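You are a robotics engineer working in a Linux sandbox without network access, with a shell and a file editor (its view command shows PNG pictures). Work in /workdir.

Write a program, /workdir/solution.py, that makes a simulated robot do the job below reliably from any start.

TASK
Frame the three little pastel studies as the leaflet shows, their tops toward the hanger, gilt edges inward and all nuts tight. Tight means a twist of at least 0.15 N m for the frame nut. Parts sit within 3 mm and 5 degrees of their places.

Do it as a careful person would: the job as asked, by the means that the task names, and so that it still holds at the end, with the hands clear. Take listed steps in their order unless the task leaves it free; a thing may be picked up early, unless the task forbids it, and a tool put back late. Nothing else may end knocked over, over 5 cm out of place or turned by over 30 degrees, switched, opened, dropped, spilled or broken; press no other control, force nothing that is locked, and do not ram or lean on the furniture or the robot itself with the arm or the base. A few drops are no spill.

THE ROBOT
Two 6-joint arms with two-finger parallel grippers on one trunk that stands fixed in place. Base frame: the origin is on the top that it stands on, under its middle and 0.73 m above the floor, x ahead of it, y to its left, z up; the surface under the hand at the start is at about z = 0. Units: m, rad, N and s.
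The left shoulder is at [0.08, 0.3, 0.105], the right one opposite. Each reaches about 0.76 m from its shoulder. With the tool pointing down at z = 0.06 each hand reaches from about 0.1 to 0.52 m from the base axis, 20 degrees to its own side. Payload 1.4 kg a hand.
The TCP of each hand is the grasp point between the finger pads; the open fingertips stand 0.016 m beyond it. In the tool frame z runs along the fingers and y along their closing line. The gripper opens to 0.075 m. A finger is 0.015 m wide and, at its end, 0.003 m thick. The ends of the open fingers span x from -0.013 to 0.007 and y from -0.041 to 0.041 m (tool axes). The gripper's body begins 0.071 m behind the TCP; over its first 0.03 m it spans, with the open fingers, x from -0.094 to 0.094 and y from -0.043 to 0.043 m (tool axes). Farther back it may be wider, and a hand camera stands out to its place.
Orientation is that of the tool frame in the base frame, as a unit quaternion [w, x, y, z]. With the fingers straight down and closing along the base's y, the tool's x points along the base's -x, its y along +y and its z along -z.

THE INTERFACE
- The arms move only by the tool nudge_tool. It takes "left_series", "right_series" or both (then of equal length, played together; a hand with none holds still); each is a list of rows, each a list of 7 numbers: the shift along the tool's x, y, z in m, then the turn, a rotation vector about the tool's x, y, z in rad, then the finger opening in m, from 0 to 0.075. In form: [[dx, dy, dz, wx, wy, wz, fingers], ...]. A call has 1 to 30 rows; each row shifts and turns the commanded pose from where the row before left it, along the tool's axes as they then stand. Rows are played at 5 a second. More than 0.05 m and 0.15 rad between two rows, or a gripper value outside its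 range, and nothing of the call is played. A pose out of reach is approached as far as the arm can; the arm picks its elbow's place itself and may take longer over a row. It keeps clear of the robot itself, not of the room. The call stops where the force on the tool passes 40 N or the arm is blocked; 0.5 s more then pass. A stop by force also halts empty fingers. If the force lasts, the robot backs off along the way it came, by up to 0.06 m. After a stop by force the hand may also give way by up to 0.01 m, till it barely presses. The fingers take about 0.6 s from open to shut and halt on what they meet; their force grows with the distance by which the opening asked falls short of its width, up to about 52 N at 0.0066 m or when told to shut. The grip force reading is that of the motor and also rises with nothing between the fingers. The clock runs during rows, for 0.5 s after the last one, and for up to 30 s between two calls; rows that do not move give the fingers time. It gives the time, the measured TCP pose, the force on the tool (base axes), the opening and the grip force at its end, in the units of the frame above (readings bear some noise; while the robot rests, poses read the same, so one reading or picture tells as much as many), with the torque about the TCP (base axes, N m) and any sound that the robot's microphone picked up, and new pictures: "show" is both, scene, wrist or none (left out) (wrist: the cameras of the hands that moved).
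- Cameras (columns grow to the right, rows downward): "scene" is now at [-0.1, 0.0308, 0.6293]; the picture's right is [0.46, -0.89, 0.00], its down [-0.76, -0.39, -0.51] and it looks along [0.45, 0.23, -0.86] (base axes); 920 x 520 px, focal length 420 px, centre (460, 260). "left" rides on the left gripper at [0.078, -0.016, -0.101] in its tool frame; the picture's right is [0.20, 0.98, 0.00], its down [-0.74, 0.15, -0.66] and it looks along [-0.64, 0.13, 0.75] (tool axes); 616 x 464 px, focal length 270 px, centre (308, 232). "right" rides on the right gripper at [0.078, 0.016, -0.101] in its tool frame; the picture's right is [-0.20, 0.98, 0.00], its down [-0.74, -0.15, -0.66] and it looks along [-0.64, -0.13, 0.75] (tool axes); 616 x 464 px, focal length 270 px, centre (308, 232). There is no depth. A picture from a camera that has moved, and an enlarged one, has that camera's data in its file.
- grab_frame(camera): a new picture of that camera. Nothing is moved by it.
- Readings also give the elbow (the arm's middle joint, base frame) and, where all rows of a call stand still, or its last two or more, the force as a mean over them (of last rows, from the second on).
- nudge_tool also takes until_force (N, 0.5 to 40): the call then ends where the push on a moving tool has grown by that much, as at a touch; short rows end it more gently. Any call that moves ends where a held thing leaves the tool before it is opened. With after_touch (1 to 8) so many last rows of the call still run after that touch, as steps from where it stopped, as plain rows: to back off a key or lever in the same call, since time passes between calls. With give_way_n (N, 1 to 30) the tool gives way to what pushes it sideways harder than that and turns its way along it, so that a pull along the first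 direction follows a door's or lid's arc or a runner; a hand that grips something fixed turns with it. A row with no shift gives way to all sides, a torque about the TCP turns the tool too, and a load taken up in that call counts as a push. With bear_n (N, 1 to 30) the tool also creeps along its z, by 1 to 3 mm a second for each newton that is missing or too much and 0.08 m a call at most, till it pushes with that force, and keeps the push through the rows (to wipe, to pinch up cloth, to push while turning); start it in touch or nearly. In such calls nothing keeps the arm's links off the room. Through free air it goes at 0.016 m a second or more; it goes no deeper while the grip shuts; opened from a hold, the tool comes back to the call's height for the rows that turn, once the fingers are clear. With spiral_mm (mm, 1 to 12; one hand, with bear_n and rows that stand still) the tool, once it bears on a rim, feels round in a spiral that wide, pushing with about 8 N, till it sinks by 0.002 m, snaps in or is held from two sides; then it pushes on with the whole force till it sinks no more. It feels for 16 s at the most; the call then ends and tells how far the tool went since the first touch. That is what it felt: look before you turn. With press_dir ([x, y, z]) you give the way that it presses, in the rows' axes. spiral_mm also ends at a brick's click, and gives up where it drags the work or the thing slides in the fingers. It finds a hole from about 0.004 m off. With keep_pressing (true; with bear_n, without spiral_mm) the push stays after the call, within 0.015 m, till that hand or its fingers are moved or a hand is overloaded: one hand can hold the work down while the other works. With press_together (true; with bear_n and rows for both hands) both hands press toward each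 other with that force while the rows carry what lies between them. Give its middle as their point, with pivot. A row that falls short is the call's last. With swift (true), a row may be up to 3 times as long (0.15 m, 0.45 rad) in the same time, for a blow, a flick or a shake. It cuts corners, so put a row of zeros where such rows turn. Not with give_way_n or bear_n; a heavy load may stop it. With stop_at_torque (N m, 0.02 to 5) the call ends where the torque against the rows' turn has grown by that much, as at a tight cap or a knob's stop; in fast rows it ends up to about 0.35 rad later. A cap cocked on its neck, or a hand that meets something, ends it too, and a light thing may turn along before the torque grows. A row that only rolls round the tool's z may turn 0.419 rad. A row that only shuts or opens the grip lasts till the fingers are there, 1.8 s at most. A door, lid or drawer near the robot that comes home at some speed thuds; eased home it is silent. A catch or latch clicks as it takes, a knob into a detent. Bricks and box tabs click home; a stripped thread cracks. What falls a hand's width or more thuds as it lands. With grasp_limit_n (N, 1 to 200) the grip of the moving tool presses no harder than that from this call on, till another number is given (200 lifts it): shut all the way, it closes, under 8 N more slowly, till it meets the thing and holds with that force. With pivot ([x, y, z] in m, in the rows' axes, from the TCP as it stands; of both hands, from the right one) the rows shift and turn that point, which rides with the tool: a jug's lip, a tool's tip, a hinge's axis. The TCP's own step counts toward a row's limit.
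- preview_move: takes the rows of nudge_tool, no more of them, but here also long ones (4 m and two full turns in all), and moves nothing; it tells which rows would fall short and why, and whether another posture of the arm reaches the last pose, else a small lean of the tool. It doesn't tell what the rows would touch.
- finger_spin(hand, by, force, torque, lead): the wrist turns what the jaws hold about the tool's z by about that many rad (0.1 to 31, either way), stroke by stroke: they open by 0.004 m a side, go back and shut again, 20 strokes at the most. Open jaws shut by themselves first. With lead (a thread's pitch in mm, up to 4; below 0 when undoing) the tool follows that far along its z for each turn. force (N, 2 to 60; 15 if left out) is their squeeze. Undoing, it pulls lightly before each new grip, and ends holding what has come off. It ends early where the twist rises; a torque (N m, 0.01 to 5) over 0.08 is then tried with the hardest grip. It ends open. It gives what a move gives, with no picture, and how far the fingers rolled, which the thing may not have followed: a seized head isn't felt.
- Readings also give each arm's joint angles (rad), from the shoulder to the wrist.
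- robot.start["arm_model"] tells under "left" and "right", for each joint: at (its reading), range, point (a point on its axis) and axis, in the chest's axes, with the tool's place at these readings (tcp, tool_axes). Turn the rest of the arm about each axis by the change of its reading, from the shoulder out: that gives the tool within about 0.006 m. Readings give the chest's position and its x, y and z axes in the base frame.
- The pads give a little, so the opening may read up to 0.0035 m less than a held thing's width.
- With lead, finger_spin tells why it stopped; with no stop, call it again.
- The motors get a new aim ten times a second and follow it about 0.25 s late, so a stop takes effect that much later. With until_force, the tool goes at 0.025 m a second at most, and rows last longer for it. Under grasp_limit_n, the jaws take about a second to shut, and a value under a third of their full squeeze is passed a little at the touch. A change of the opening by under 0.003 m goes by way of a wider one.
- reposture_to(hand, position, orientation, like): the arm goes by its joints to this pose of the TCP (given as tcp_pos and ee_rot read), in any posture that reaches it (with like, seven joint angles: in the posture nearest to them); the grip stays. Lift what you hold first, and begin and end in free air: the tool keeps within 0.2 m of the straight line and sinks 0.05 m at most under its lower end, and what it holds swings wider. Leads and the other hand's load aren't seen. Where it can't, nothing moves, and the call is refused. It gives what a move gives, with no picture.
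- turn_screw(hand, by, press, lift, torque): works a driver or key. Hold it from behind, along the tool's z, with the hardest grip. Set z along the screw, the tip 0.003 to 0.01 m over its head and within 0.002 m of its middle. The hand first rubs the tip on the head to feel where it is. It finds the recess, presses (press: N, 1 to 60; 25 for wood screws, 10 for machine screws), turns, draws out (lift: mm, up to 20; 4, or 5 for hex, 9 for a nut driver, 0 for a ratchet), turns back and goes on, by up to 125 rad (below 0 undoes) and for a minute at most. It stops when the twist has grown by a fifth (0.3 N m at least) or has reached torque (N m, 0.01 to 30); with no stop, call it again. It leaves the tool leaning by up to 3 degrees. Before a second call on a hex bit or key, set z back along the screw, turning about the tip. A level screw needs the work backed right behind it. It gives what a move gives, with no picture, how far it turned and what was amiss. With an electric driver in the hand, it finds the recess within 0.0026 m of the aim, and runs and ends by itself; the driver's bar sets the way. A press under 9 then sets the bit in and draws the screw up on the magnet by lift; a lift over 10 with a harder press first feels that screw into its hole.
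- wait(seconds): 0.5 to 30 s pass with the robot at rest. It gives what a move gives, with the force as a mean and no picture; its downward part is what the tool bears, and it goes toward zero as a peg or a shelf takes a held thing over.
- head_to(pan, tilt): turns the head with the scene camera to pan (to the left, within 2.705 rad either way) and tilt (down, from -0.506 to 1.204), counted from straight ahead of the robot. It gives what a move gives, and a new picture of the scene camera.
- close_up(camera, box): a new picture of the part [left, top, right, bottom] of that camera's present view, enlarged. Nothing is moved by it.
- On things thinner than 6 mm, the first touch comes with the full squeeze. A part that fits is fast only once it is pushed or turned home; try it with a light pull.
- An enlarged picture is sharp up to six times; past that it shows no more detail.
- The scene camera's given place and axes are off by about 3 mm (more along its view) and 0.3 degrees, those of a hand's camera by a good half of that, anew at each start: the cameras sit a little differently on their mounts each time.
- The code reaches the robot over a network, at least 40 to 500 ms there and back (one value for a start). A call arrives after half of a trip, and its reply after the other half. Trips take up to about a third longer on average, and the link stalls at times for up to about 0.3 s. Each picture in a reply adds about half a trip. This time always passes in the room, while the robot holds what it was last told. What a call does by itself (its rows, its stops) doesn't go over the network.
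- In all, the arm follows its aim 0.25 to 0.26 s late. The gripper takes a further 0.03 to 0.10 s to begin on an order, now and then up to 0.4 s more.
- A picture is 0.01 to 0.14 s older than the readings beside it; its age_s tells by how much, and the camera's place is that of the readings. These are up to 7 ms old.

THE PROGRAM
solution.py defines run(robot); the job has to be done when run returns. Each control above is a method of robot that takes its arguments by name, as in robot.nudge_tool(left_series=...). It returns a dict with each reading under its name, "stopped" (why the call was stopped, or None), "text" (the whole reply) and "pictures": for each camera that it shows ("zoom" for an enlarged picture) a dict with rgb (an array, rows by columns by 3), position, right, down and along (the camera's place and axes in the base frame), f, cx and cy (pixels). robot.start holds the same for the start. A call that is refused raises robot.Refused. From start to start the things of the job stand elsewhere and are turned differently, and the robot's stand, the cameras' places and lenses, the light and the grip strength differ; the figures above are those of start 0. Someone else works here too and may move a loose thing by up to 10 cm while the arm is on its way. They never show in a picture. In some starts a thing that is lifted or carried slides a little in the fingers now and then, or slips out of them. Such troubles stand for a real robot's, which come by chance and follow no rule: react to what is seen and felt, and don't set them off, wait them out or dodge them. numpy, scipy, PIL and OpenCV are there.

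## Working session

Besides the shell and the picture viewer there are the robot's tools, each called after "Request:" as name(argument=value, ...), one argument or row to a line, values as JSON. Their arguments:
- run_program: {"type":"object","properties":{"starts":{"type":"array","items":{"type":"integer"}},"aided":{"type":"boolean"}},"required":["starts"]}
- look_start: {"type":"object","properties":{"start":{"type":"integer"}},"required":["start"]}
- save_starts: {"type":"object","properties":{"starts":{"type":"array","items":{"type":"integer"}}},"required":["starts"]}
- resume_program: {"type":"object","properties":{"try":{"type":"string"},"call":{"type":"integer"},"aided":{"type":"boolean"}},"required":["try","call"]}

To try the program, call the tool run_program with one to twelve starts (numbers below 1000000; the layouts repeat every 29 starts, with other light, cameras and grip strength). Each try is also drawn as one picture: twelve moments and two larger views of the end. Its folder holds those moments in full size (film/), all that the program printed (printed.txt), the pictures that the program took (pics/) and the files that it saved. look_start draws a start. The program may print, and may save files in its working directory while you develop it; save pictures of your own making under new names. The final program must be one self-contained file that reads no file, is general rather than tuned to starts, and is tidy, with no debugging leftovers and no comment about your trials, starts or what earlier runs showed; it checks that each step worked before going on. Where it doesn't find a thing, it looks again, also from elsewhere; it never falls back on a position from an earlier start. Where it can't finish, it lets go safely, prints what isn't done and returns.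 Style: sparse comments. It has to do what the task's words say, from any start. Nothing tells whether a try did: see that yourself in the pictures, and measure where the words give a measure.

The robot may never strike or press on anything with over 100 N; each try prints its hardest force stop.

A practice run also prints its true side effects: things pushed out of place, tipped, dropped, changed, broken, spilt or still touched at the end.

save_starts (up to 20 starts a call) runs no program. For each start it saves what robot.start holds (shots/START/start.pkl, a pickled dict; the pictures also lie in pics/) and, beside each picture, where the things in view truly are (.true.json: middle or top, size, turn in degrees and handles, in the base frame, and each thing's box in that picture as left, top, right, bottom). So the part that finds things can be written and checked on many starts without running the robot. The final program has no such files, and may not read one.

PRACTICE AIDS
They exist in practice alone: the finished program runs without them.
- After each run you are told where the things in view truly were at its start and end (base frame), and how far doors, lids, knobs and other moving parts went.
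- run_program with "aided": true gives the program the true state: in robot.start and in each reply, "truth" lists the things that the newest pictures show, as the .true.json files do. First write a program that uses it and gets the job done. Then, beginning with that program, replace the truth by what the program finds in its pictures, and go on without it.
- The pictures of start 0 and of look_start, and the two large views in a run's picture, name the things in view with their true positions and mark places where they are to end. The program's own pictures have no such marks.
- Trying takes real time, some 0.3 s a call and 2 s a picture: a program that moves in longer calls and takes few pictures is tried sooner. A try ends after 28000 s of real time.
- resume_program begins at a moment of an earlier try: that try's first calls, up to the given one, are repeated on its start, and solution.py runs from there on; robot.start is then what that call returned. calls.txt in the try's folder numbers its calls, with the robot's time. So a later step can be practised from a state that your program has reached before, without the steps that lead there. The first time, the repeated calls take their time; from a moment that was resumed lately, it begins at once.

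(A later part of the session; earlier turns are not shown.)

```bash
cd /workdir; cat src/c_fit.py src/d_arm.py src/e_room.py
```

```text
# ---------------------------------------------------------------- fitting shapes to pictures

class Body:
    """A thing's pose, kept relative to the parent that it rides on, if any."""

    def __init__(self, shape, pose, name=''):
        self.shape, self.local, self.parent = shape, pose, None
        self.name = name or (shape.name if shape else '')
        self.support, self.seen = 0.0, 0.0
        self.seated = self.askew = False

    @property
    def pose(self):
        return self.local if self.parent is None else self.parent.pose @ self.local

    @pose.setter
    def pose(self, M):
        self.local = M if self.parent is None else inv(self.parent.pose) @ M

    def attach(self, parent):
        pose = self.pose
        self.parent = parent
        self.pose = pose

    def rides(self, other):
        return self is other or self.parent is not None and self.parent.rides(other)


class View:
    """A picture whose camera rides on the body mount, at offset."""

    def __init__(self, picture, mount, offset=np.eye(4), blockers=()):
        self.rgb = picture['rgb']
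        self.soft = cv2.GaussianBlur(self.rgb.astype(np.float32), (0, 0), 0.9)
        self.f, self.centre = picture['f'], np.array([picture['cx'], picture['cy']]) - 0.5
        self.mount, self.offset, self.blockers = mount, offset, list(blockers)

    @property
    def pose(self):
        return self.mount.pose @ self.offset

    def project(self, X):
        d = carry(inv(self.pose), X)
        return self.centre + self.f * d[..., :2] / np.maximum(d[..., 2:], 1e-3)

    def inside(self, X, border=2):
        uv = self.project(X)
        return ((uv > border) & (uv < np.array(self.rgb.shape[1::-1]) - 1 - border)).all(-1)

    def colours(self, uv):
        uv = np.asarray(uv, np.float32)
        grid = uv.reshape(uv.shape[0], -1, 2)
        return cv2.remap(self.soft, grid[..., 0], grid[..., 1], cv2.INTER_LINEAR,
                         borderMode=cv2.BORDER_REPLICATE).reshape(uv.shape[:-1] + (3,))

    def clear(self, X, bodies):
        """Which of the points X are in the picture and hidden by nothing."""
        free, eye = self.inside(X), self.pose[:3, 3]
        lumps = [(b.pose, b.shape.solids, -0.3 * MM) for b in bodies if b.shape is not GLAZING]
        lumps += [(carrier.pose, solids, slack) for carrier, solids, slack in self.blockers]
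        for pose, solids, slack in lumps:
            back = inv(pose)
            local, origin = carry(back, X), carry(back, eye)
            for solid in solids:
                if free.any():
                    free[free] = ~solid.hides(origin, local[free], slack)
        return free


def camera_pose(picture):
    return frame(square(np.c_[picture['right'], picture['down'], picture['along']]), picture['position'])


def edge_evidence(view, body, bodies, reach):
    """For each visible edge sample, the strongest image edges across it within reach (m)."""
    s, R, C = body.shape, body.pose[:3, :3], view.pose
    X = carry(body.pose, s.p)
    sight = unit(C[:3, 3] - X) @ R
    bulge = unit(np.cross(s.along, sight)) * s.flank[:, None]
    X, inward = X + bulge @ R.T, s.inward - unit(bulge)
    a, b = (s.n1 * sight).sum(1), (s.n2 * sight).sum(1)
    keep = np.flatnonzero((a * b < 0) | ~s.n1.any(1))
    keep = keep[view.clear(X[keep], bodies)] if len(keep) else keep
    if len(keep) < 3:
        return None
    X = X[keep]
    uv = view.project(X)
    step = view.project(X + s.along[keep] @ R.T * 0.1 * MM) - uv
    along = unit(step)
    across = np.c_[-along[:, 1], along[:, 0]]
    d = carry(inv(C), X)
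    scale = view.f / d[:, 2]
    slope = (np.c_[across, -(across * d[:, :2]).sum(1) / d[:, 2]] * scale[:, None]) @ C[:3, :3].T
    sense = np.sign((slope * (inward[keep] @ R.T)).sum(1))
    length = norm(step) / (0.1 * MM) * s.span[keep]
    half = int(np.clip(reach * np.percentile(scale, 70), 4, 70))
    sideways = np.linspace(-0.4, 0.4, 5)[None, :] * np.clip(length, 1, 10)[:, None]
    grid = (uv[:, None, None] + np.arange(-half - 2, half + 3)[None, :, None, None] * across[:, None, None]
            + sideways[:, None, :, None] * along[:, None, None])
    profile = view.colours(grid).mean(2)
    change = (profile[:, 2:] - profile[:, :-2]) / 2
    colour = s.colour[keep]
    signed = (change * colour[:, None]).sum(2) * sense[:, None]
    g = np.where(colour.any(1)[:, None], signed, norm(change) / np.sqrt(3))
    left, mid, right = g[:, :-2], g[:, 1:-1], g[:, 2:]
    peak = np.where((mid > left) & (mid >= right) & (mid > 0.8), mid, 0)
    best = np.argsort(-peak, axis=1)[:, :6]
    pick = lambda v: np.take_along_axis(v, best, 1)
    fine = 0.5 * pick(left - right) / np.minimum(pick(left - 2 * mid + right), -1e-6)
    height = pick(peak)
    strength = height / (height + 3.0) * np.sqrt(height / np.maximum(height[:, :1], 1e-6)).clip(0.45, 1)
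    swell = sense * np.where(colour.sum(1) < -0.5, -1, 1) * np.hypot(0.3, 0.08 * MM * scale)
    return dict(view=view, body=body, X=X, slope=slope, scale=scale, swell=swell,
                at=best - half + np.clip(fine, -0.5, 0.5), strength=strength,
                weight=s.weight[keep] * np.minimum(1, length / 6))


class Problem:
    """Edge evidence, linear in the motions of the free bodies and in how much each outline looks swollen."""

    def __init__(self, views, fitted, bodies, free, reach):
        self.found = [e for v in views for b in fitted for e in [edge_evidence(v, b, bodies, reach)] if e]
        rows = []
        for n, e in enumerate(self.found):
            J = np.zeros((len(e['X']), 6 * len(free) + len(self.found)))
            J[:, 6 * len(free) + n] = e['swell']
            for k, b in enumerate(free):
                sign = e['body'].rides(b) - e['view'].mount.rides(b)
                if sign:
                    J[:, 6 * k:6 * k + 6] = sign * np.c_[e['slope'], np.cross(e['X'] - b.pose[:3, 3], e['slope'])]
            rows.append(J)
        if rows:
            self.J = np.vstack(rows)
            for key in ('at', 'strength', 'weight', 'scale'):
                setattr(self, key, np.concatenate([e[key] for e in self.found]))
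            self.noise = np.hypot(0.5, 0.15 * MM * self.scale)

    def match(self, d, blur):
        """Per sample: how well an image edge agrees after the motion d, and where that edge is."""
        width = np.hypot(2 * self.noise, blur * self.scale)
        fit = self.strength * np.exp(-0.5 * ((self.at - (self.J @ d)[:, None]) / width[:, None]) ** 2)
        k = fit.argmax(1)
        rows = np.arange(len(k))
        return fit[rows, k], self.at[rows, k], width

    def settle(self, d, mean, stiffness, blurs):
        swells = len(self.found)
        d, mean, stiffness = np.pad(d, (0, swells)), np.pad(mean, (0, swells)), block_diag(stiffness, np.eye(swells))
        for blur in blurs:
            fit, at, width = self.match(d, blur)
            w = fit * self.weight / width ** 2
            information = (self.J * w[:, None]).T @ self.J + stiffness
            d = np.linalg.solve(information, self.J.T @ (w * at) + stiffness @ mean)
        score = self.match(d, blurs[-1])[0] @ self.weight - 0.5 * (d - mean) @ stiffness @ (d - mean)
        return score, d, information

    def candidates(self, mean, spread, blur, tries, rng):
        """The best of many motions drawn from the prior."""
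        some = rng.permutation(len(self.J))[:500]
        offsets = np.arange(-90, 91)
        width = np.hypot(2 * self.noise, blur * self.scale)[some, None, None]
        table = (self.strength[some, :, None] * np.exp(-0.5 * ((self.at[some, :, None] - offsets) / width) ** 2)).max(1)
        table *= self.weight[some, None]
        draws = mean + (rng.standard_normal((tries, len(mean))) * rng.uniform(0.3, 1.3, (tries, 1))) @ spread.T
        for shrink in (0.3, 0.12, 0):
            shift = np.clip(np.rint(draws @ self.J[some, :len(mean)].T).astype(int) + 90, 0, 180)
            best = draws[np.argsort(-table[np.arange(len(some)), shift].sum(1))[:24]]
            noise = rng.standard_normal((24 * 40, len(mean))) @ spread.T * shrink
            draws = np.vstack([best, np.repeat(best, 40, 0) + noise])
        return list(best[::2])


def fit(views, fitted, bodies, priors, reach, tries=0):
    """Moves the bodies in priors {body: covariance}, parents first, till the fitted ones match the views.

    Sets each fitted body's support (share of its visible edges found) and seen (their amount),
    and returns the covariance of the poses."""
    free = list(priors)
    expected = [b.local for b in free]
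    spread = np.linalg.cholesky(block_diag(*priors.values()))
    stiffness = np.linalg.inv(spread @ spread.T)
    rng = np.random.default_rng(0)
    for b in fitted:
        b.support = b.seen = 0.0
    stages = [(reach, tries), (max(reach / 3, 2.5 * MM), 0), (2 * MM, 0)]
    for span, count in stages[0 if tries or reach > 3 * MM else 1:]:
        problem = Problem(views, fitted, bodies, free, span)
        if not problem.found:
            return spread @ spread.T
        mean = np.concatenate([gap(b.pose, b.pose @ inv(b.local) @ M) for b, M in zip(free, expected)])
        blur = min(span / 5, 2.5 * MM)
        starts = [0 * mean] + (problem.candidates(mean, spread, blur, count, rng) if count else [])
        blurs = np.r_[blur, blur, blur, blur / 2, blur / 2, blur / 4, blur / 4, 0, 0] if span > 2 * MM else np.zeros(5)
        _, d, information = max((problem.settle(d, mean, stiffness, blurs) for d in starts), key=lambda r: r[0])
        for k, b in enumerate(free):
            b.pose = moved(b.pose, d[6 * k:6 * k + 6])
    agree = np.minimum(problem.match(d, 0.2 * MM)[0] / 0.45, 1)
    for e, a in zip(problem.found, np.split(agree, np.cumsum([len(e['X']) for e in problem.found]))):
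        e['body'].support += a @ e['weight']
        e['body'].seen += e['weight'].sum()
    for b in fitted:
        b.support /= max(b.seen, 1e-6)
    return np.linalg.inv(information)[:len(spread), :len(spread)]


def agreement(bodies):
    """The support of the bodies taken together, and how much of them was seen."""
    seen = sum(b.seen for b in bodies)
    return sum(b.support * b.seen for b in bodies) / max(seen, 1e-6), seen


def lying(shift, yaw, lift=0.01 * MM, lean=0.005 * DEG):
    return np.diag([shift, shift, lift, lean, lean, yaw]) ** 2


def loose(shift, angle):
    return np.diag([shift] * 3 + [angle] * 3) ** 2


def in_axes(M, cov):
    """A covariance given in the axes of M, in base axes."""
    R = block_diag(M[:3, :3], M[:3, :3])
    return R @ cov @ R.T
# ---------------------------------------------------------------- the arm's geometry

JOINTS = [0, 1, 3, 4, 5, 6]
# The robot keeps these balls round its hand (middle, radius) off its upper arm and its base.
KEEP_OUT = np.array([[85, -19, -106, 33], [-12, 46, -52, 40], [-24, -25, -57, 63], [-8, 37, 3, 35], [-2, -37, 0, 32]]) * MM
ARM_CORE, ARM_RADIUS = np.array([[-18, 0, -6], [-18, 0, 300]]) * MM, 52 * MM
BASE = np.array([[-100, -82, -100], [20, 82, 49]]) * MM


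def spin(axis, a):
    """Rotations by the angles a about a coordinate axis."""
    a = np.asarray(a, float)
    i, j = (axis + 1) % 3, (axis + 2) % 3
    R = np.zeros(a.shape + (3, 3))
    R[..., axis, axis] = 1
    R[..., i, i] = R[..., j, j] = np.cos(a)
    R[..., j, i], R[..., i, j] = np.sin(a), -np.sin(a)
    return R


class Chain:
    """Closed-form kinematics, for one pose or for arrays of them."""

    def __init__(self, start):
        model = start['arm_model']['left']
        at, points = np.array(model['at'])[JOINTS], np.array(model['point'])[JOINTS]
        self.low, self.high = np.array(model['range'])[JOINTS].T
        self.foot = np.r_[points[0, :2], points[1, 2]] + start['chest position']
        self.hip = norm(points[1, :2] - points[0, :2])
        self.upper, self.fore = norm(points[2] - points[1]), norm(points[3] - points[2])
        self.bend = np.arccos((points[3, 2] - points[2, 2]) / self.fore) - at[1] - at[2]
        link = spin(2, -at[0]) @ spin(1, at[1:4].sum()) @ UP
        self.wrist = (points[4] - points[3]) @ link
        self.hand = np.array(model['tool_axes']) @ (model['tcp'] - points[3] - self.wrist * link) * [1, 0, 1]

    def points(self, q):
        """Shoulder, elbow, wrist bend and wrist centre."""
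        q = np.asarray(q, float)
        out = spin(2, -q[..., 0])[..., 0]
        slopes = (np.pi / 2 + 0 * q[..., 1], q[..., 1], q[..., 1] + q[..., 2] + self.bend, q[..., 1:4].sum(-1))
        links = [length * (np.sin(a)[..., None] * out + np.cos(a)[..., None] * UP)
                 for length, a in zip((self.hip, self.upper, self.fore, self.wrist), slopes)]
        return self.foot + np.cumsum(links, 0)

    def pose(self, q):
        q = np.asarray(q, float)
        M = np.zeros(q.shape[:-1] + (4, 4))
        R = spin(2, -q[..., 0]) @ spin(1, q[..., 1:4].sum(-1)) @ spin(0, np.pi / 2 - q[..., 4]) @ spin(2, -q[..., 5])
        M[..., :3, :3], M[..., :3, 3], M[..., 3, 3] = R, self.points(q)[3] + R @ self.hand, 1
        return M

    def joints(self, M):
        """The angles for M, and by how much the arm could still stretch (below zero: out of reach)."""
        R = M[..., :3, :3]
        centre = M[..., :3, 3] - R @ self.hand - self.foot
        swing = np.arctan2(centre[..., 1], centre[..., 0])
        R = spin(2, -swing) @ R
        slope = np.arctan2(-R[..., 0, 2], -R[..., 2, 2]) + np.pi
        r = norm(centre[..., :2]) - self.hip - self.wrist * np.sin(slope)
        z = centre[..., 2] - self.wrist * np.cos(slope)
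        far = np.hypot(r, z)
        elbow = np.arccos(np.clip((far ** 2 - self.upper ** 2 - self.fore ** 2) / (2 * self.upper * self.fore), -1, 1))
        lift = np.arctan2(r, z) - np.arctan2(self.fore * np.sin(elbow), self.upper + self.fore * np.cos(elbow))
        elbow = elbow - self.bend
        q = np.stack([-swing, lift, elbow, slope - lift - elbow, np.pi / 2 + np.arcsin(np.clip(R[..., 1, 2], -1, 1)),
                      -np.arctan2(R[..., 1, 0], R[..., 1, 1])], -1)
        return q, self.upper + self.fore - far

    def stretch(self, q):
        elbow = np.maximum(q[..., 2] + self.bend, 0)
        return self.upper + self.fore - np.sqrt(self.upper ** 2 + self.fore ** 2 + 2 * self.upper * self.fore * np.cos(elbow))

    def within(self, q):
        """The nearest angles that keep off the stops and leave the elbow bent."""
        q = np.clip(q, self.low + 1 * DEG, self.high - 1 * DEG)
        q[2] = max(q[2], 14 * DEG - self.bend)
        return q

    def room(self, q):
        """The angle that is left to the nearest stop."""
        return np.minimum(q - self.low, self.high - q).min(-1)

    def self_room(self, q):
        """How far the hand keeps off the upper arm and the base."""
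        X = spread_over(self.pose(q), KEEP_OUT[:, :3])
        by_arm = (X - self.points(q)[0][..., None, :]) @ spin(2, -q[..., 0]) @ spin(1, q[..., 1])
        by_base = X - self.foot * [1, 1, 0]
        room = np.minimum(norm(by_arm - np.clip(by_arm, *ARM_CORE)) - ARM_RADIUS, norm(by_base - np.clip(by_base, *BASE)))
        return (room - KEEP_OUT[:, 3]).min(-1)
# ---------------------------------------------------------------- clearances

def skin(solids, step):
    """Points spread over the faces of the solids."""
    points = []
    for solid in solids:
        for a, b, c in solid.corners[ConvexHull(solid.corners).simplices]:
            n = int(max(norm(b - a), norm(c - a), norm(c - b)) / step * 1.5) + 1
            points += [a + ((b - a) * i + (c - a) * j) / n for i in range(n + 1) for j in range(n + 1 - i)]
    points = np.vstack([s.corners for s in solids] + [points])
    corners = sum(len(s.corners) for s in solids)
    first = np.unique(np.rint(points / step), axis=0, return_index=True)[1]
    return points[np.union1d(first, np.arange(corners))]


@functools.lru_cache(None)
def hand_skin(opening_mm):
    """The finger ends, and the rest of the hand."""
    wedges = skin(fingers(opening_mm * MM)[:2], 5 * MM)
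    near = wedges[:, 2] > -15 * MM
    return wedges[near], np.vstack([wedges[~near][::2], skin(fingers(opening_mm * MM)[2:] + [PALM, LENS, STRUT, WRIST], 12 * MM)])


@functools.lru_cache(None)
def part_skin(shape):
    return skin(shape.solids, 8 * MM)


def spread_over(poses, X):
    """The points X as carried by each of the poses."""
    return X @ np.swapaxes(poses[..., :3, :3], -1, -2) + poses[..., None, :3, 3]


class Relief:
    """The height of everything on the table, widened by a small and by a large margin."""
    CELL, CORNER, SIZE = 2 * MM, np.array([-0.15, -0.35]), (620, 520)

    def __init__(self, bodies, foot=None):
        top = np.full(self.SIZE, MAT, np.float32)
        for b in bodies:
            for solid in b.shape.solids:
                self.stamp(top, b.pose, solid)
        if foot is not None:
            self.stamp(top, flat(*foot[:2], 0), post(0, 0, 42, (0, 100), 12))
        disc = lambda n: cv2.getStructuringElement(cv2.MORPH_ELLIPSE, (n, n))
        self.fine, self.wide = cv2.dilate(top, disc(3)), cv2.dilate(top, disc(9))

    def stamp(self, top, pose, solid):
        corners = carry(pose, solid.corners)
        cells = np.rint((corners[:, :2] - self.CORNER) / self.CELL).astype(np.int32)
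        low, high = np.maximum(cells.min(0), 0), np.minimum(cells.max(0) + 1, self.SIZE)
        if (high <= low).any():
            return
        mask = np.zeros(high - low, np.uint8)
        cv2.fillConvexPoly(mask, cv2.convexHull(np.ascontiguousarray((cells - low)[:, ::-1], np.int32)), 1)
        x, y = np.meshgrid(*(np.arange(low[k], high[k]) * self.CELL + self.CORNER[k] for k in (0, 1)), indexing='ij')
        height = np.full(mask.shape, corners[:, 2].max())
        for n, d in zip(solid.planes[:, :3] @ pose[:3, :3].T, solid.planes[:, 3]):
            if n[2] > 0.3:
                height = np.minimum(height, (n @ pose[:3, 3] - d - n[0] * x - n[1] * y) / n[2])
        area = top[low[0]:high[0], low[1]:high[1]]
        np.maximum(area, height * mask, out=area, casting='unsafe')

    def above(self, X, wide=True):
        """How far the lowest of the points X (last but one axis) is over the relief."""
        cells = np.clip(((X[..., :2] - self.CORNER) / self.CELL + 0.5).astype(int), 0, np.array(self.SIZE) - 1)
        return (X[..., 2] - (self.wide if wide else self.fine)[cells[..., 0], cells[..., 1]]).min(-1)

    def hand(self, poses, opening):
        """The clearances of the finger ends and of the rest of the hand."""
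        tips, rest = hand_skin(int(round(opening / MM)))
        return self.above(spread_over(poses, tips), False), self.above(spread_over(poses, rest))
```

```bash
cd /workdir; cat src/f_find.py src/g_hand.py
```

```text
# ---------------------------------------------------------------- finding parts anywhere on the table

# Mean colours of each study in five bands from its top down, in percent of the back's white.
PAINTINGS = {'hill': [[64, 74, 96], [73, 77, 92], [59, 62, 65], [77, 79, 56], [80, 80, 56]],
             'birch': [[100, 84, 54], [101, 84, 52], [80, 72, 56], [69, 62, 56], [80, 57, 42]],
             'pear': [[50, 43, 54], [50, 44, 54], [63, 61, 50], [89, 90, 78], [95, 94, 100]]}
BANDS = np.array([[[x, y, 15] for x in (-18, -6, 6, 18)] for y in (-34, -17, 0, 17, 34)]) * MM
TABLE = (0.06, 0.9), (-0.18, 0.44)


class Overhead:
    """The views as seen from straight above, level by level."""
    CELL, TURNS, PAD = 2 * MM, 16, 140

    def __init__(self, views, bodies):
        self.views, self.levels, self.maps = views, {}, {}
        self.axes = [np.arange(a, b, self.CELL) for a, b in TABLE]
        self.grid = np.stack(np.meshgrid(*self.axes, indexing='ij'), -1)
        self.bodies = bodies

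    def level(self, z):
        """Colours on the plane at height z, and where they are known."""
        if z not in self.levels:
            X = np.dstack([self.grid, np.full(self.grid.shape[:2], z)])
            rgb, known = np.zeros(X.shape, np.float32), np.zeros(X.shape[:2], bool)
            for view in sorted(self.views, key=lambda v: -v.f):
                new = view.inside(X) & ~known
                rgb[new] = np.mean([view.colours(view.project(X + [a, b, 0])) for a in both(0.5 * MM)
                                    for b in both(0.5 * MM)], 0)[new]
                known |= new
            coarse = X[::2, ::2].reshape(-1, 3)
            open_ = np.any([v.clear(coarse, self.bodies) for v in self.views], 0).reshape(X[::2, ::2].shape[:2])
            self.levels[z] = rgb, known & open_.repeat(2, 0).repeat(2, 1)[:len(X), :X.shape[1]]
        return self.levels[z]

    def edges(self, z, colour, k):
        """Per cell, 0 to 100: how clearly colour rises near it in the direction k."""
        key = z, tuple(colour), k
        if key not in self.maps:
            rgb, known = self.level(z)
            tone, a = rgb @ colour.astype(np.float32), k * 2 * np.pi / self.TURNS
            gx, gy = np.gradient(tone)
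            rise = np.maximum(gx * np.cos(a) + gy * np.sin(a) - 0.8 * np.abs(gy * np.cos(a) - gx * np.sin(a)), 0)
            near = cv2.dilate(np.where(known, 100 * rise / (rise + 6), 0).astype(np.uint8), np.ones((3, 3)))
            self.maps[key] = np.pad(np.where(known, near, 25), self.PAD)
        return self.maps[key]

    def window(self, padded, p):
        i, j = np.rint(p[:2] / self.CELL).astype(int) + self.PAD
        return padded[i:i + self.grid.shape[0], j:j + self.grid.shape[1]]

    def edge_score(self, shape, z, yaw):
        use = shape.colour.any(1) & (np.abs(shape.along[:, 2]) < 0.1) & (shape.n1[:, 2] + shape.n2[:, 2] >= 0)
        use &= (shape.p[:, 2] > 3.5 * MM) | (shape is GLAZING) | (shape is LEAFLET)
        index = np.flatnonzero(use)
        R, total = about_z(yaw), np.zeros(self.grid.shape[:2], np.float32)
        index = index[::len(index) // 90 + 1]
        for i in index:
            inward = R @ shape.inward[i]
            k = int(round(np.arctan2(inward[1], inward[0]) / (2 * np.pi) * self.TURNS)) % self.TURNS
            total += self.window(self.edges(round(z + shape.p[i, 2], 3), shape.colour[i], k), R @ shape.p[i])
        return total / len(index) / 100

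    def paint_score(self, name, white, z, yaw):
        key = 'paint', z
        if key not in self.maps:
            rgb = cv2.GaussianBlur(self.level(round(z + STUDY.size[2], 3))[0], (0, 0), 2) * np.float32(100 / white)
            self.maps[key] = np.pad(rgb, ((self.PAD,) * 2, (self.PAD,) * 2, (0, 0)))
        misfit = 0
        for band, colour in zip(BANDS @ about_z(yaw).T, np.float32(PAINTINGS[name])):
            misfit = misfit + np.square(sum(self.window(self.maps[key], p) for p in band) / len(band) - colour)
        return 1 - np.sqrt(misfit.sum(2) / 15) / 30

    def peaks(self, score, z, step, turns, count):
        """The best poses by score(yaw), no two of them alike."""
        found = []
        for yaw in np.arange(0, turns, step):
            s = score(yaw)
            i, j = np.nonzero((s == cv2.dilate(s, np.ones((7, 7)))) & (s > 0.3))
            found += [(s[i[k], j[k]], *self.grid[i[k], j[k]], yaw) for k in np.argsort(-s[i, j])[:count]]
        kept = []
        for s, x, y, yaw in sorted(found, reverse=True):
            if len(kept) < count and all(np.hypot(x - a, y - b) > 10 * MM or abs(wrap(yaw - c)) > 25 * DEG for a, b, c in kept):
                kept.append((x, y, yaw))
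        return [flat(x, y, z, yaw) for x, y, yaw in kept]

    def guesses(self, body, z, white, count):
        shape = body.shape
        if shape is STUDY:
            return self.peaks(lambda yaw: self.paint_score(body.name, white, z, yaw), z, 10 * DEG, 2 * np.pi, count)
        turns = 0.01 if shape is NUT else np.pi if shape in (LONG_SPACER, SHORT_SPACER, GLAZING) else 2 * np.pi
        return self.peaks(lambda yaw: self.edge_score(shape, z, yaw), z, 8 * MM / shape.size[0], turns, count)


def colour_at(views, X, bodies):
    """The median colour of those points X that some view shows."""
    colours = [v.colours(v.project(X))[v.clear(X, bodies)] for v in views]
    colours = np.vstack(colours)
    return np.median(colours, 0) if len(colours) else None


def overlap(a, b):
    """The share of the smaller body's skin that lies inside the other."""
    a, b = sorted((a, b), key=lambda body: body.shape.size.prod())
    X = carry(inv(b.pose) @ a.pose, part_skin(a.shape))
    return np.any([solid.distance(X) < 1 * MM for solid in b.shape.solids], 0).mean()


def merged(back, riders):
    """One shape for the back with the parts on it."""
    whole = Shape('back', *BACK.size / MM)
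    places = [(b.shape, inv(back.pose) @ b.pose) for b in [back] + riders]
    whole.solids = [Solid(carry(M, solid.corners)) for shape, M in places if shape is not GLAZING for solid in shape.solids]
    for s, M in places:
        p, R = carry(M, s.p), M[:3, :3].T
        covered = np.any([solid.distance(p + 2 * MM * UP) < 0.5 * MM for solid in whole.solids], 0)
        whole.rows += list(np.c_[p, s.along @ R, s.inward @ R, s.colour, s.n1 @ R, s.n2 @ R, s.span, s.weight, s.flank][~covered])
    return whole.done()


def resting(shape, R, middle, floor):
    """The pose with the axes R that stands on floor, with the shape's middle over the given one."""
    X = shape.corners @ R.T
    return frame(R, np.r_[middle[:2] - R[:2, 2] * shape.size[2] / 2, floor - X[:, 2].min()])


def conviction(body):
    return body.support * body.seen / (body.seen + 0.15 * body.shape.weight.sum()) - 0.05 * body.askew


def tumbled(views, nut, others):
    """The best fit at the nut's place of one that lies on its head, its rim or its hub's edge."""
    trials = []
    for yaw, lean in [(0, 180)] + list(itertools.product(range(0, 360, 30), (57, 90))):
        R = spin(2, yaw * DEG) @ spin(1, lean * DEG)
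        trial = Body(TUMBLED_NUT, resting(NUT, R, nut.pose[:3, 3], nut.pose[2, 3]), nut.name)
        fit(views, [trial], others + [trial], {trial: lying(4 * MM, 10 * DEG)}, 8 * MM, 100)
        trials.append(trial)
    best = max(trials, key=conviction)
    best.askew = True
    return best


def search(overhead, body, others, heights, white=None, count=8):
    """Poses of body that the views bear out, the most convincing first. Off its first height it may lie askew."""
    found, relief = [], Relief(others)
    for z in heights:
        for pose in overhead.guesses(body, z, white, count):
            trial = Body(body.shape, pose, body.name)
            trial.askew = z != heights[0]
            afloat = lambda: trial.askew and relief.above(carry(trial.pose, part_skin(body.shape)), False) > 5 * MM
            if any(overlap(trial, b) > 0.3 for b in others) or afloat():
                continue
            reach = (14 if body.shape in (STUDY, LEAFLET) or trial.askew else 6) * MM
            lift, lean = (5 * MM, 6 * DEG) if trial.askew else (1.5 * MM, 0.005 * DEG)
            fit(overhead.views, [trial], others + [trial], {trial: lying(reach / 2, reach / body.shape.size[0], lift, lean)},
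                reach, 300)
            if afloat():
                continue
            found.append(trial)
            if body.shape is NUT and len(heights) > 1 and 0.4 < trial.support < 0.93:
                found.append(tumbled(overhead.views, trial, others))
    found = [b for b in found if b.support > 0.6 and b.seen > 0.12 * body.shape.weight.sum()]
    return sorted(found, key=conviction, reverse=True)
# ---------------------------------------------------------------- knowing and moving the hand

class Trouble(Exception):
    pass


def gaps(A, B):
    """gap for arrays of poses that differ little."""
    R = B[..., :3, :3] @ np.swapaxes(A[..., :3, :3], -1, -2)
    skew = (R - np.swapaxes(R, -1, -2))[..., [2, 0, 1], [1, 2, 0]] / 2
    return np.concatenate([B[..., :3, 3] - A[..., :3, 3], skew], -1)


class Calibration:
    """Learns where the hand truly is from its camera: joint offsets, a shift, and the camera's seat."""
    SIGMA = np.r_[np.array([1, 1.5, 1.5, 3.5, 3, 3]) * DEG, [20 * MM] * 3, [1.5 * MM] * 3, [0.2 * DEG] * 3]
    PLAY = np.array([0.3, 0.6, 1.3, 0.9, 0.5, 0.7]) * DEG

    def __init__(self, chain, q):
        self.chain, self.x = chain, np.zeros(15)
        self.looks, self.miss, self.shunned = [], np.zeros(6), []
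        self.learn(q, chain.pose(q), loose(2.5 * MM, 30 * DEG))

    def model(self, x, q):
        M = self.chain.pose(q + x[:6])
        M[..., :3, 3] += x[6:9]
        return M @ frame(turn(x[12:]), x[9:12])

    def slopes(self, q):
        M = self.model(self.x, q)
        return np.stack([gaps(M, self.model(self.x + step, q)) for step in np.eye(15) * 1e-5], -1) / 1e-5

    def learn(self, q, pose, cov):
        self.looks.append((q, pose, np.linalg.inv(cov + loose(0.6 * MM, 0.15 * DEG))))
        qs, poses, weights = (np.array(column) for column in zip(*self.looks))
        crowd = np.exp(-norm(qs[:, None] - qs) ** 2 / 0.01).sum(1)
        for _ in range(4):
            J, miss = self.slopes(qs), gaps(self.model(self.x, qs), poses)
            surprise = np.einsum('ni,nij,nj->n', miss, weights, miss)
            W = weights / (crowd * np.sqrt(1 + surprise / 12))[:, None, None]
            self.cov = np.linalg.inv(np.einsum('nia,nij,njb->ab', J, W, J, optimize=True) + np.diag(self.SIGMA ** -2))
            self.x = self.x + self.cov @ (np.einsum('nia,nij,nj->a', J, W, miss, optimize=True) - self.x / self.SIGMA ** 2)
        self.miss = gap(self.model(self.x, q), pose)
        self.miss *= min(1, 6 * MM / max(norm(self.miss[:3]), 1e-9))

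    def near_miss(self, q):
        """What the model missed at the last look, as far as it still holds at q."""
        return self.miss * np.exp(-norm(q - self.looks[-1][0]) ** 2 / 0.5)

    def pose(self, q):
        return moved(self.model(self.x, q), self.near_miss(q))

    def offsets(self, q):
        """By how much the true joint angles differ from those read."""
        return self.chain.joints(self.model(self.x, q))[0] - q

    def doubt(self, q):
        J = self.slopes(q)
        return 2 * J @ self.cov @ J.T + J[:, :6] * self.PLAY ** 2 @ J[:, :6].T + loose(1.2 * MM, 0.3 * DEG)

    def solve(self, M):
        M = M @ inv(frame(turn(self.x[12:]), self.x[9:12]))
        M[..., :3, 3] -= self.x[6:9]
        q, stretch = self.chain.joints(M)
        return q - self.x[:6], np.minimum(stretch, self.chain.stretch(q - self.x[:6]))

    def joints(self, M):
        return self.solve(moved(M, -self.near_miss(self.solve(M)[0])))[0]

    def ease(self, M):
        """For poses M: 1 well within reach, 0 at its limit, below 0 beyond."""
        q, stretch = self.solve(M)
        room = np.minimum(self.chain.room(q), self.chain.room(q + self.x[:6]))
        limits = (room - 2.5 * DEG) / (12 * DEG), (stretch - 6 * MM) / (25 * MM), self.self_room(q) / (20 * MM)
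        return np.minimum(np.min(limits, 0), 1)

    def self_room(self, q):
        """The hand's room toward the robot itself, less near the postures in which the robot has refused to go on."""
        return self.chain.self_room(q) - 10 * MM - sum(15 * MM * np.exp(-norm(q - bad) ** 2 / 0.3) for bad in self.shunned)


class Hand:
    """The left arm. Its poses are true ones; q are joint angles as the motors read them."""

    def __init__(self, robot):
        self.robot, self.chain = robot, Chain(robot.start)
        self.note(robot.start)
        self.rebase()
        self.body, self.opening = Body(None, self.command, 'hand'), 75 * MM
        self.calibration = Calibration(self.chain, self.q)
        self.lens = self.find_lens(robot.start['pictures']['left'])

    def find_lens(self, picture):
        """Where the camera truly sits on the hand, as its picture of the open fingers tells."""
        given = inv(self.pose) @ camera_pose(picture)
        seat, outline = Body(None, given), Body(make_finger_outline(), np.eye(4))
        fit([View(picture, seat)], [outline], [], {seat: loose(2.5 * MM, 0.1 * DEG)}, 9 * MM, 1500)
        return seat.pose if outline.support > 0.75 else given

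    @property
    def pose(self):
        return self.body.pose

    def note(self, reply):
        read = self.chain.pose(np.array(reply['left_joint angles'])[JOINTS])
        read[:3, 3] = reply['left_tcp_pos']
        self.q = self.chain.joints(read)[0]
        self.width, self.force = reply['left_grip_width'], np.array(reply['left_force'])
        self.torque = np.array(reply['left_ft_torque'])

    def update(self, reply):
        self.note(reply)
        self.body.pose = self.calibration.pose(self.q)
        return reply

    def play(self, path, opening=None, step=35 * MM, still=0, **options):
        """Commands the joint angles of path one after the other; returns why it stopped, if it did."""
        if opening is not None:
            self.opening = float(np.clip(opening, 0, 75 * MM))
        aims, angle = [self.aim], 0.4 if options.get('swift') else 0.125
        for q, step in zip(path, np.broadcast_to(step, len(path))):
            q = self.chain.within(q)
            line = np.linspace(aims[-1], q, 9)
            d = gaps(self.chain.pose(line[:-1]), self.chain.pose(line[1:]))
            count = int(8 * max(norm(d[:, :3]).max() / step, norm(d[:, 3:]).max() / min(angle, 40 * angle * step))) + 1
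            # The joints' offsets follow a change of posture only slowly.
            count = max(count, min(int(np.abs(np.diff(self.calibration.offsets(line), axis=0)).max() * 8 / DEG), 25))
            aims += list(np.linspace(aims[-1], q, count + 1)[1:])
        aims += aims[-1:] * still
        for k in range(1, len(aims), 30):
            rows = []
            for self.aim in aims[k:k + 30]:
                M = inv(self.command) @ self.chain.pose(self.aim)
                row = np.r_[M[:3, 3], turn_of(M[:3, :3]), self.opening].round(4)
                self.command = self.command @ frame(turn(row[3:6]), row[:3])
                rows.append(row.tolist())
            reply = self.update(self.robot.nudge_tool(left_series=rows, **options))
            if reply['stopped'] or 'out of reach' in reply['text']:
                self.rebase()
                self.calibration.shunned += [self.q] * ("robot's body" in reply['text'])
                return reply['stopped'] or 'out of reach'

    def rebase(self):
        self.aim, self.command, self.trim = self.q, self.chain.pose(self.q), np.zeros(6)

    def must(self, path, opening=None, **options):
        stop = self.play(path, opening, **options)
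        if stop:
            raise Trouble(f'the arm stopped: {stop}')

    def go(self, poses, opening=None, **options):
        self.must([self.calibration.joints(M) + self.trim for M in poses], opening, **options)

    def grip(self, opening, **options):
        self.must([], opening, still=1, **options)

    def settle(self, goal, marks, tolerance, rise=0.0, calls=9):
        """Sinks by rise onto goal in short steps, trimming the aim till the points marks (in the hand) are there."""
        for k in range(calls):
            left = max(rise - (k + 1) * 2 * MM, 0)
            q = self.calibration.joints(raised(goal, left))
            self.must([q + self.trim], step=10 * MM)
            self.trim = np.clip(self.trim + 0.6 * (q - self.q), -3 * DEG, 3 * DEG)
            miss = carry(self.pose, marks) - carry(goal, marks)
            if not left and norm(miss[:, :2]).max() < tolerance and np.abs(miss[:, 2]).max() < tolerance + 1 * MM:
                break
        return norm(miss[:, :2]).max()

    def lumps(self):
        """What of the arm may stand in a camera's way."""
        q = self.q + self.calibration.x[:6]
        centres = self.chain.points(q)
        centres = np.vstack([centres, centres[3] - 0.08 * (spin(2, -q[0]) @ spin(1, q[1:4].sum()))[:, 0]])
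        ball = np.vstack([np.eye(3), -np.eye(3), unit(np.array(list(itertools.product(both(1), repeat=3)), float))])
        links = [Solid(np.vstack([a + ra * ball, b + rb * ball])) for a, b, ra, rb in
                 zip(centres, centres[1:], (0.05, 0.065, 0.05, 0.04), (0.065, 0.05, 0.05, 0.04))]
        return [(self.body, fingers(self.width) + [PALM, LENS, STRUT, WRIST], 6 * MM), (Body(None, np.eye(4)), links, 0.01)]
```

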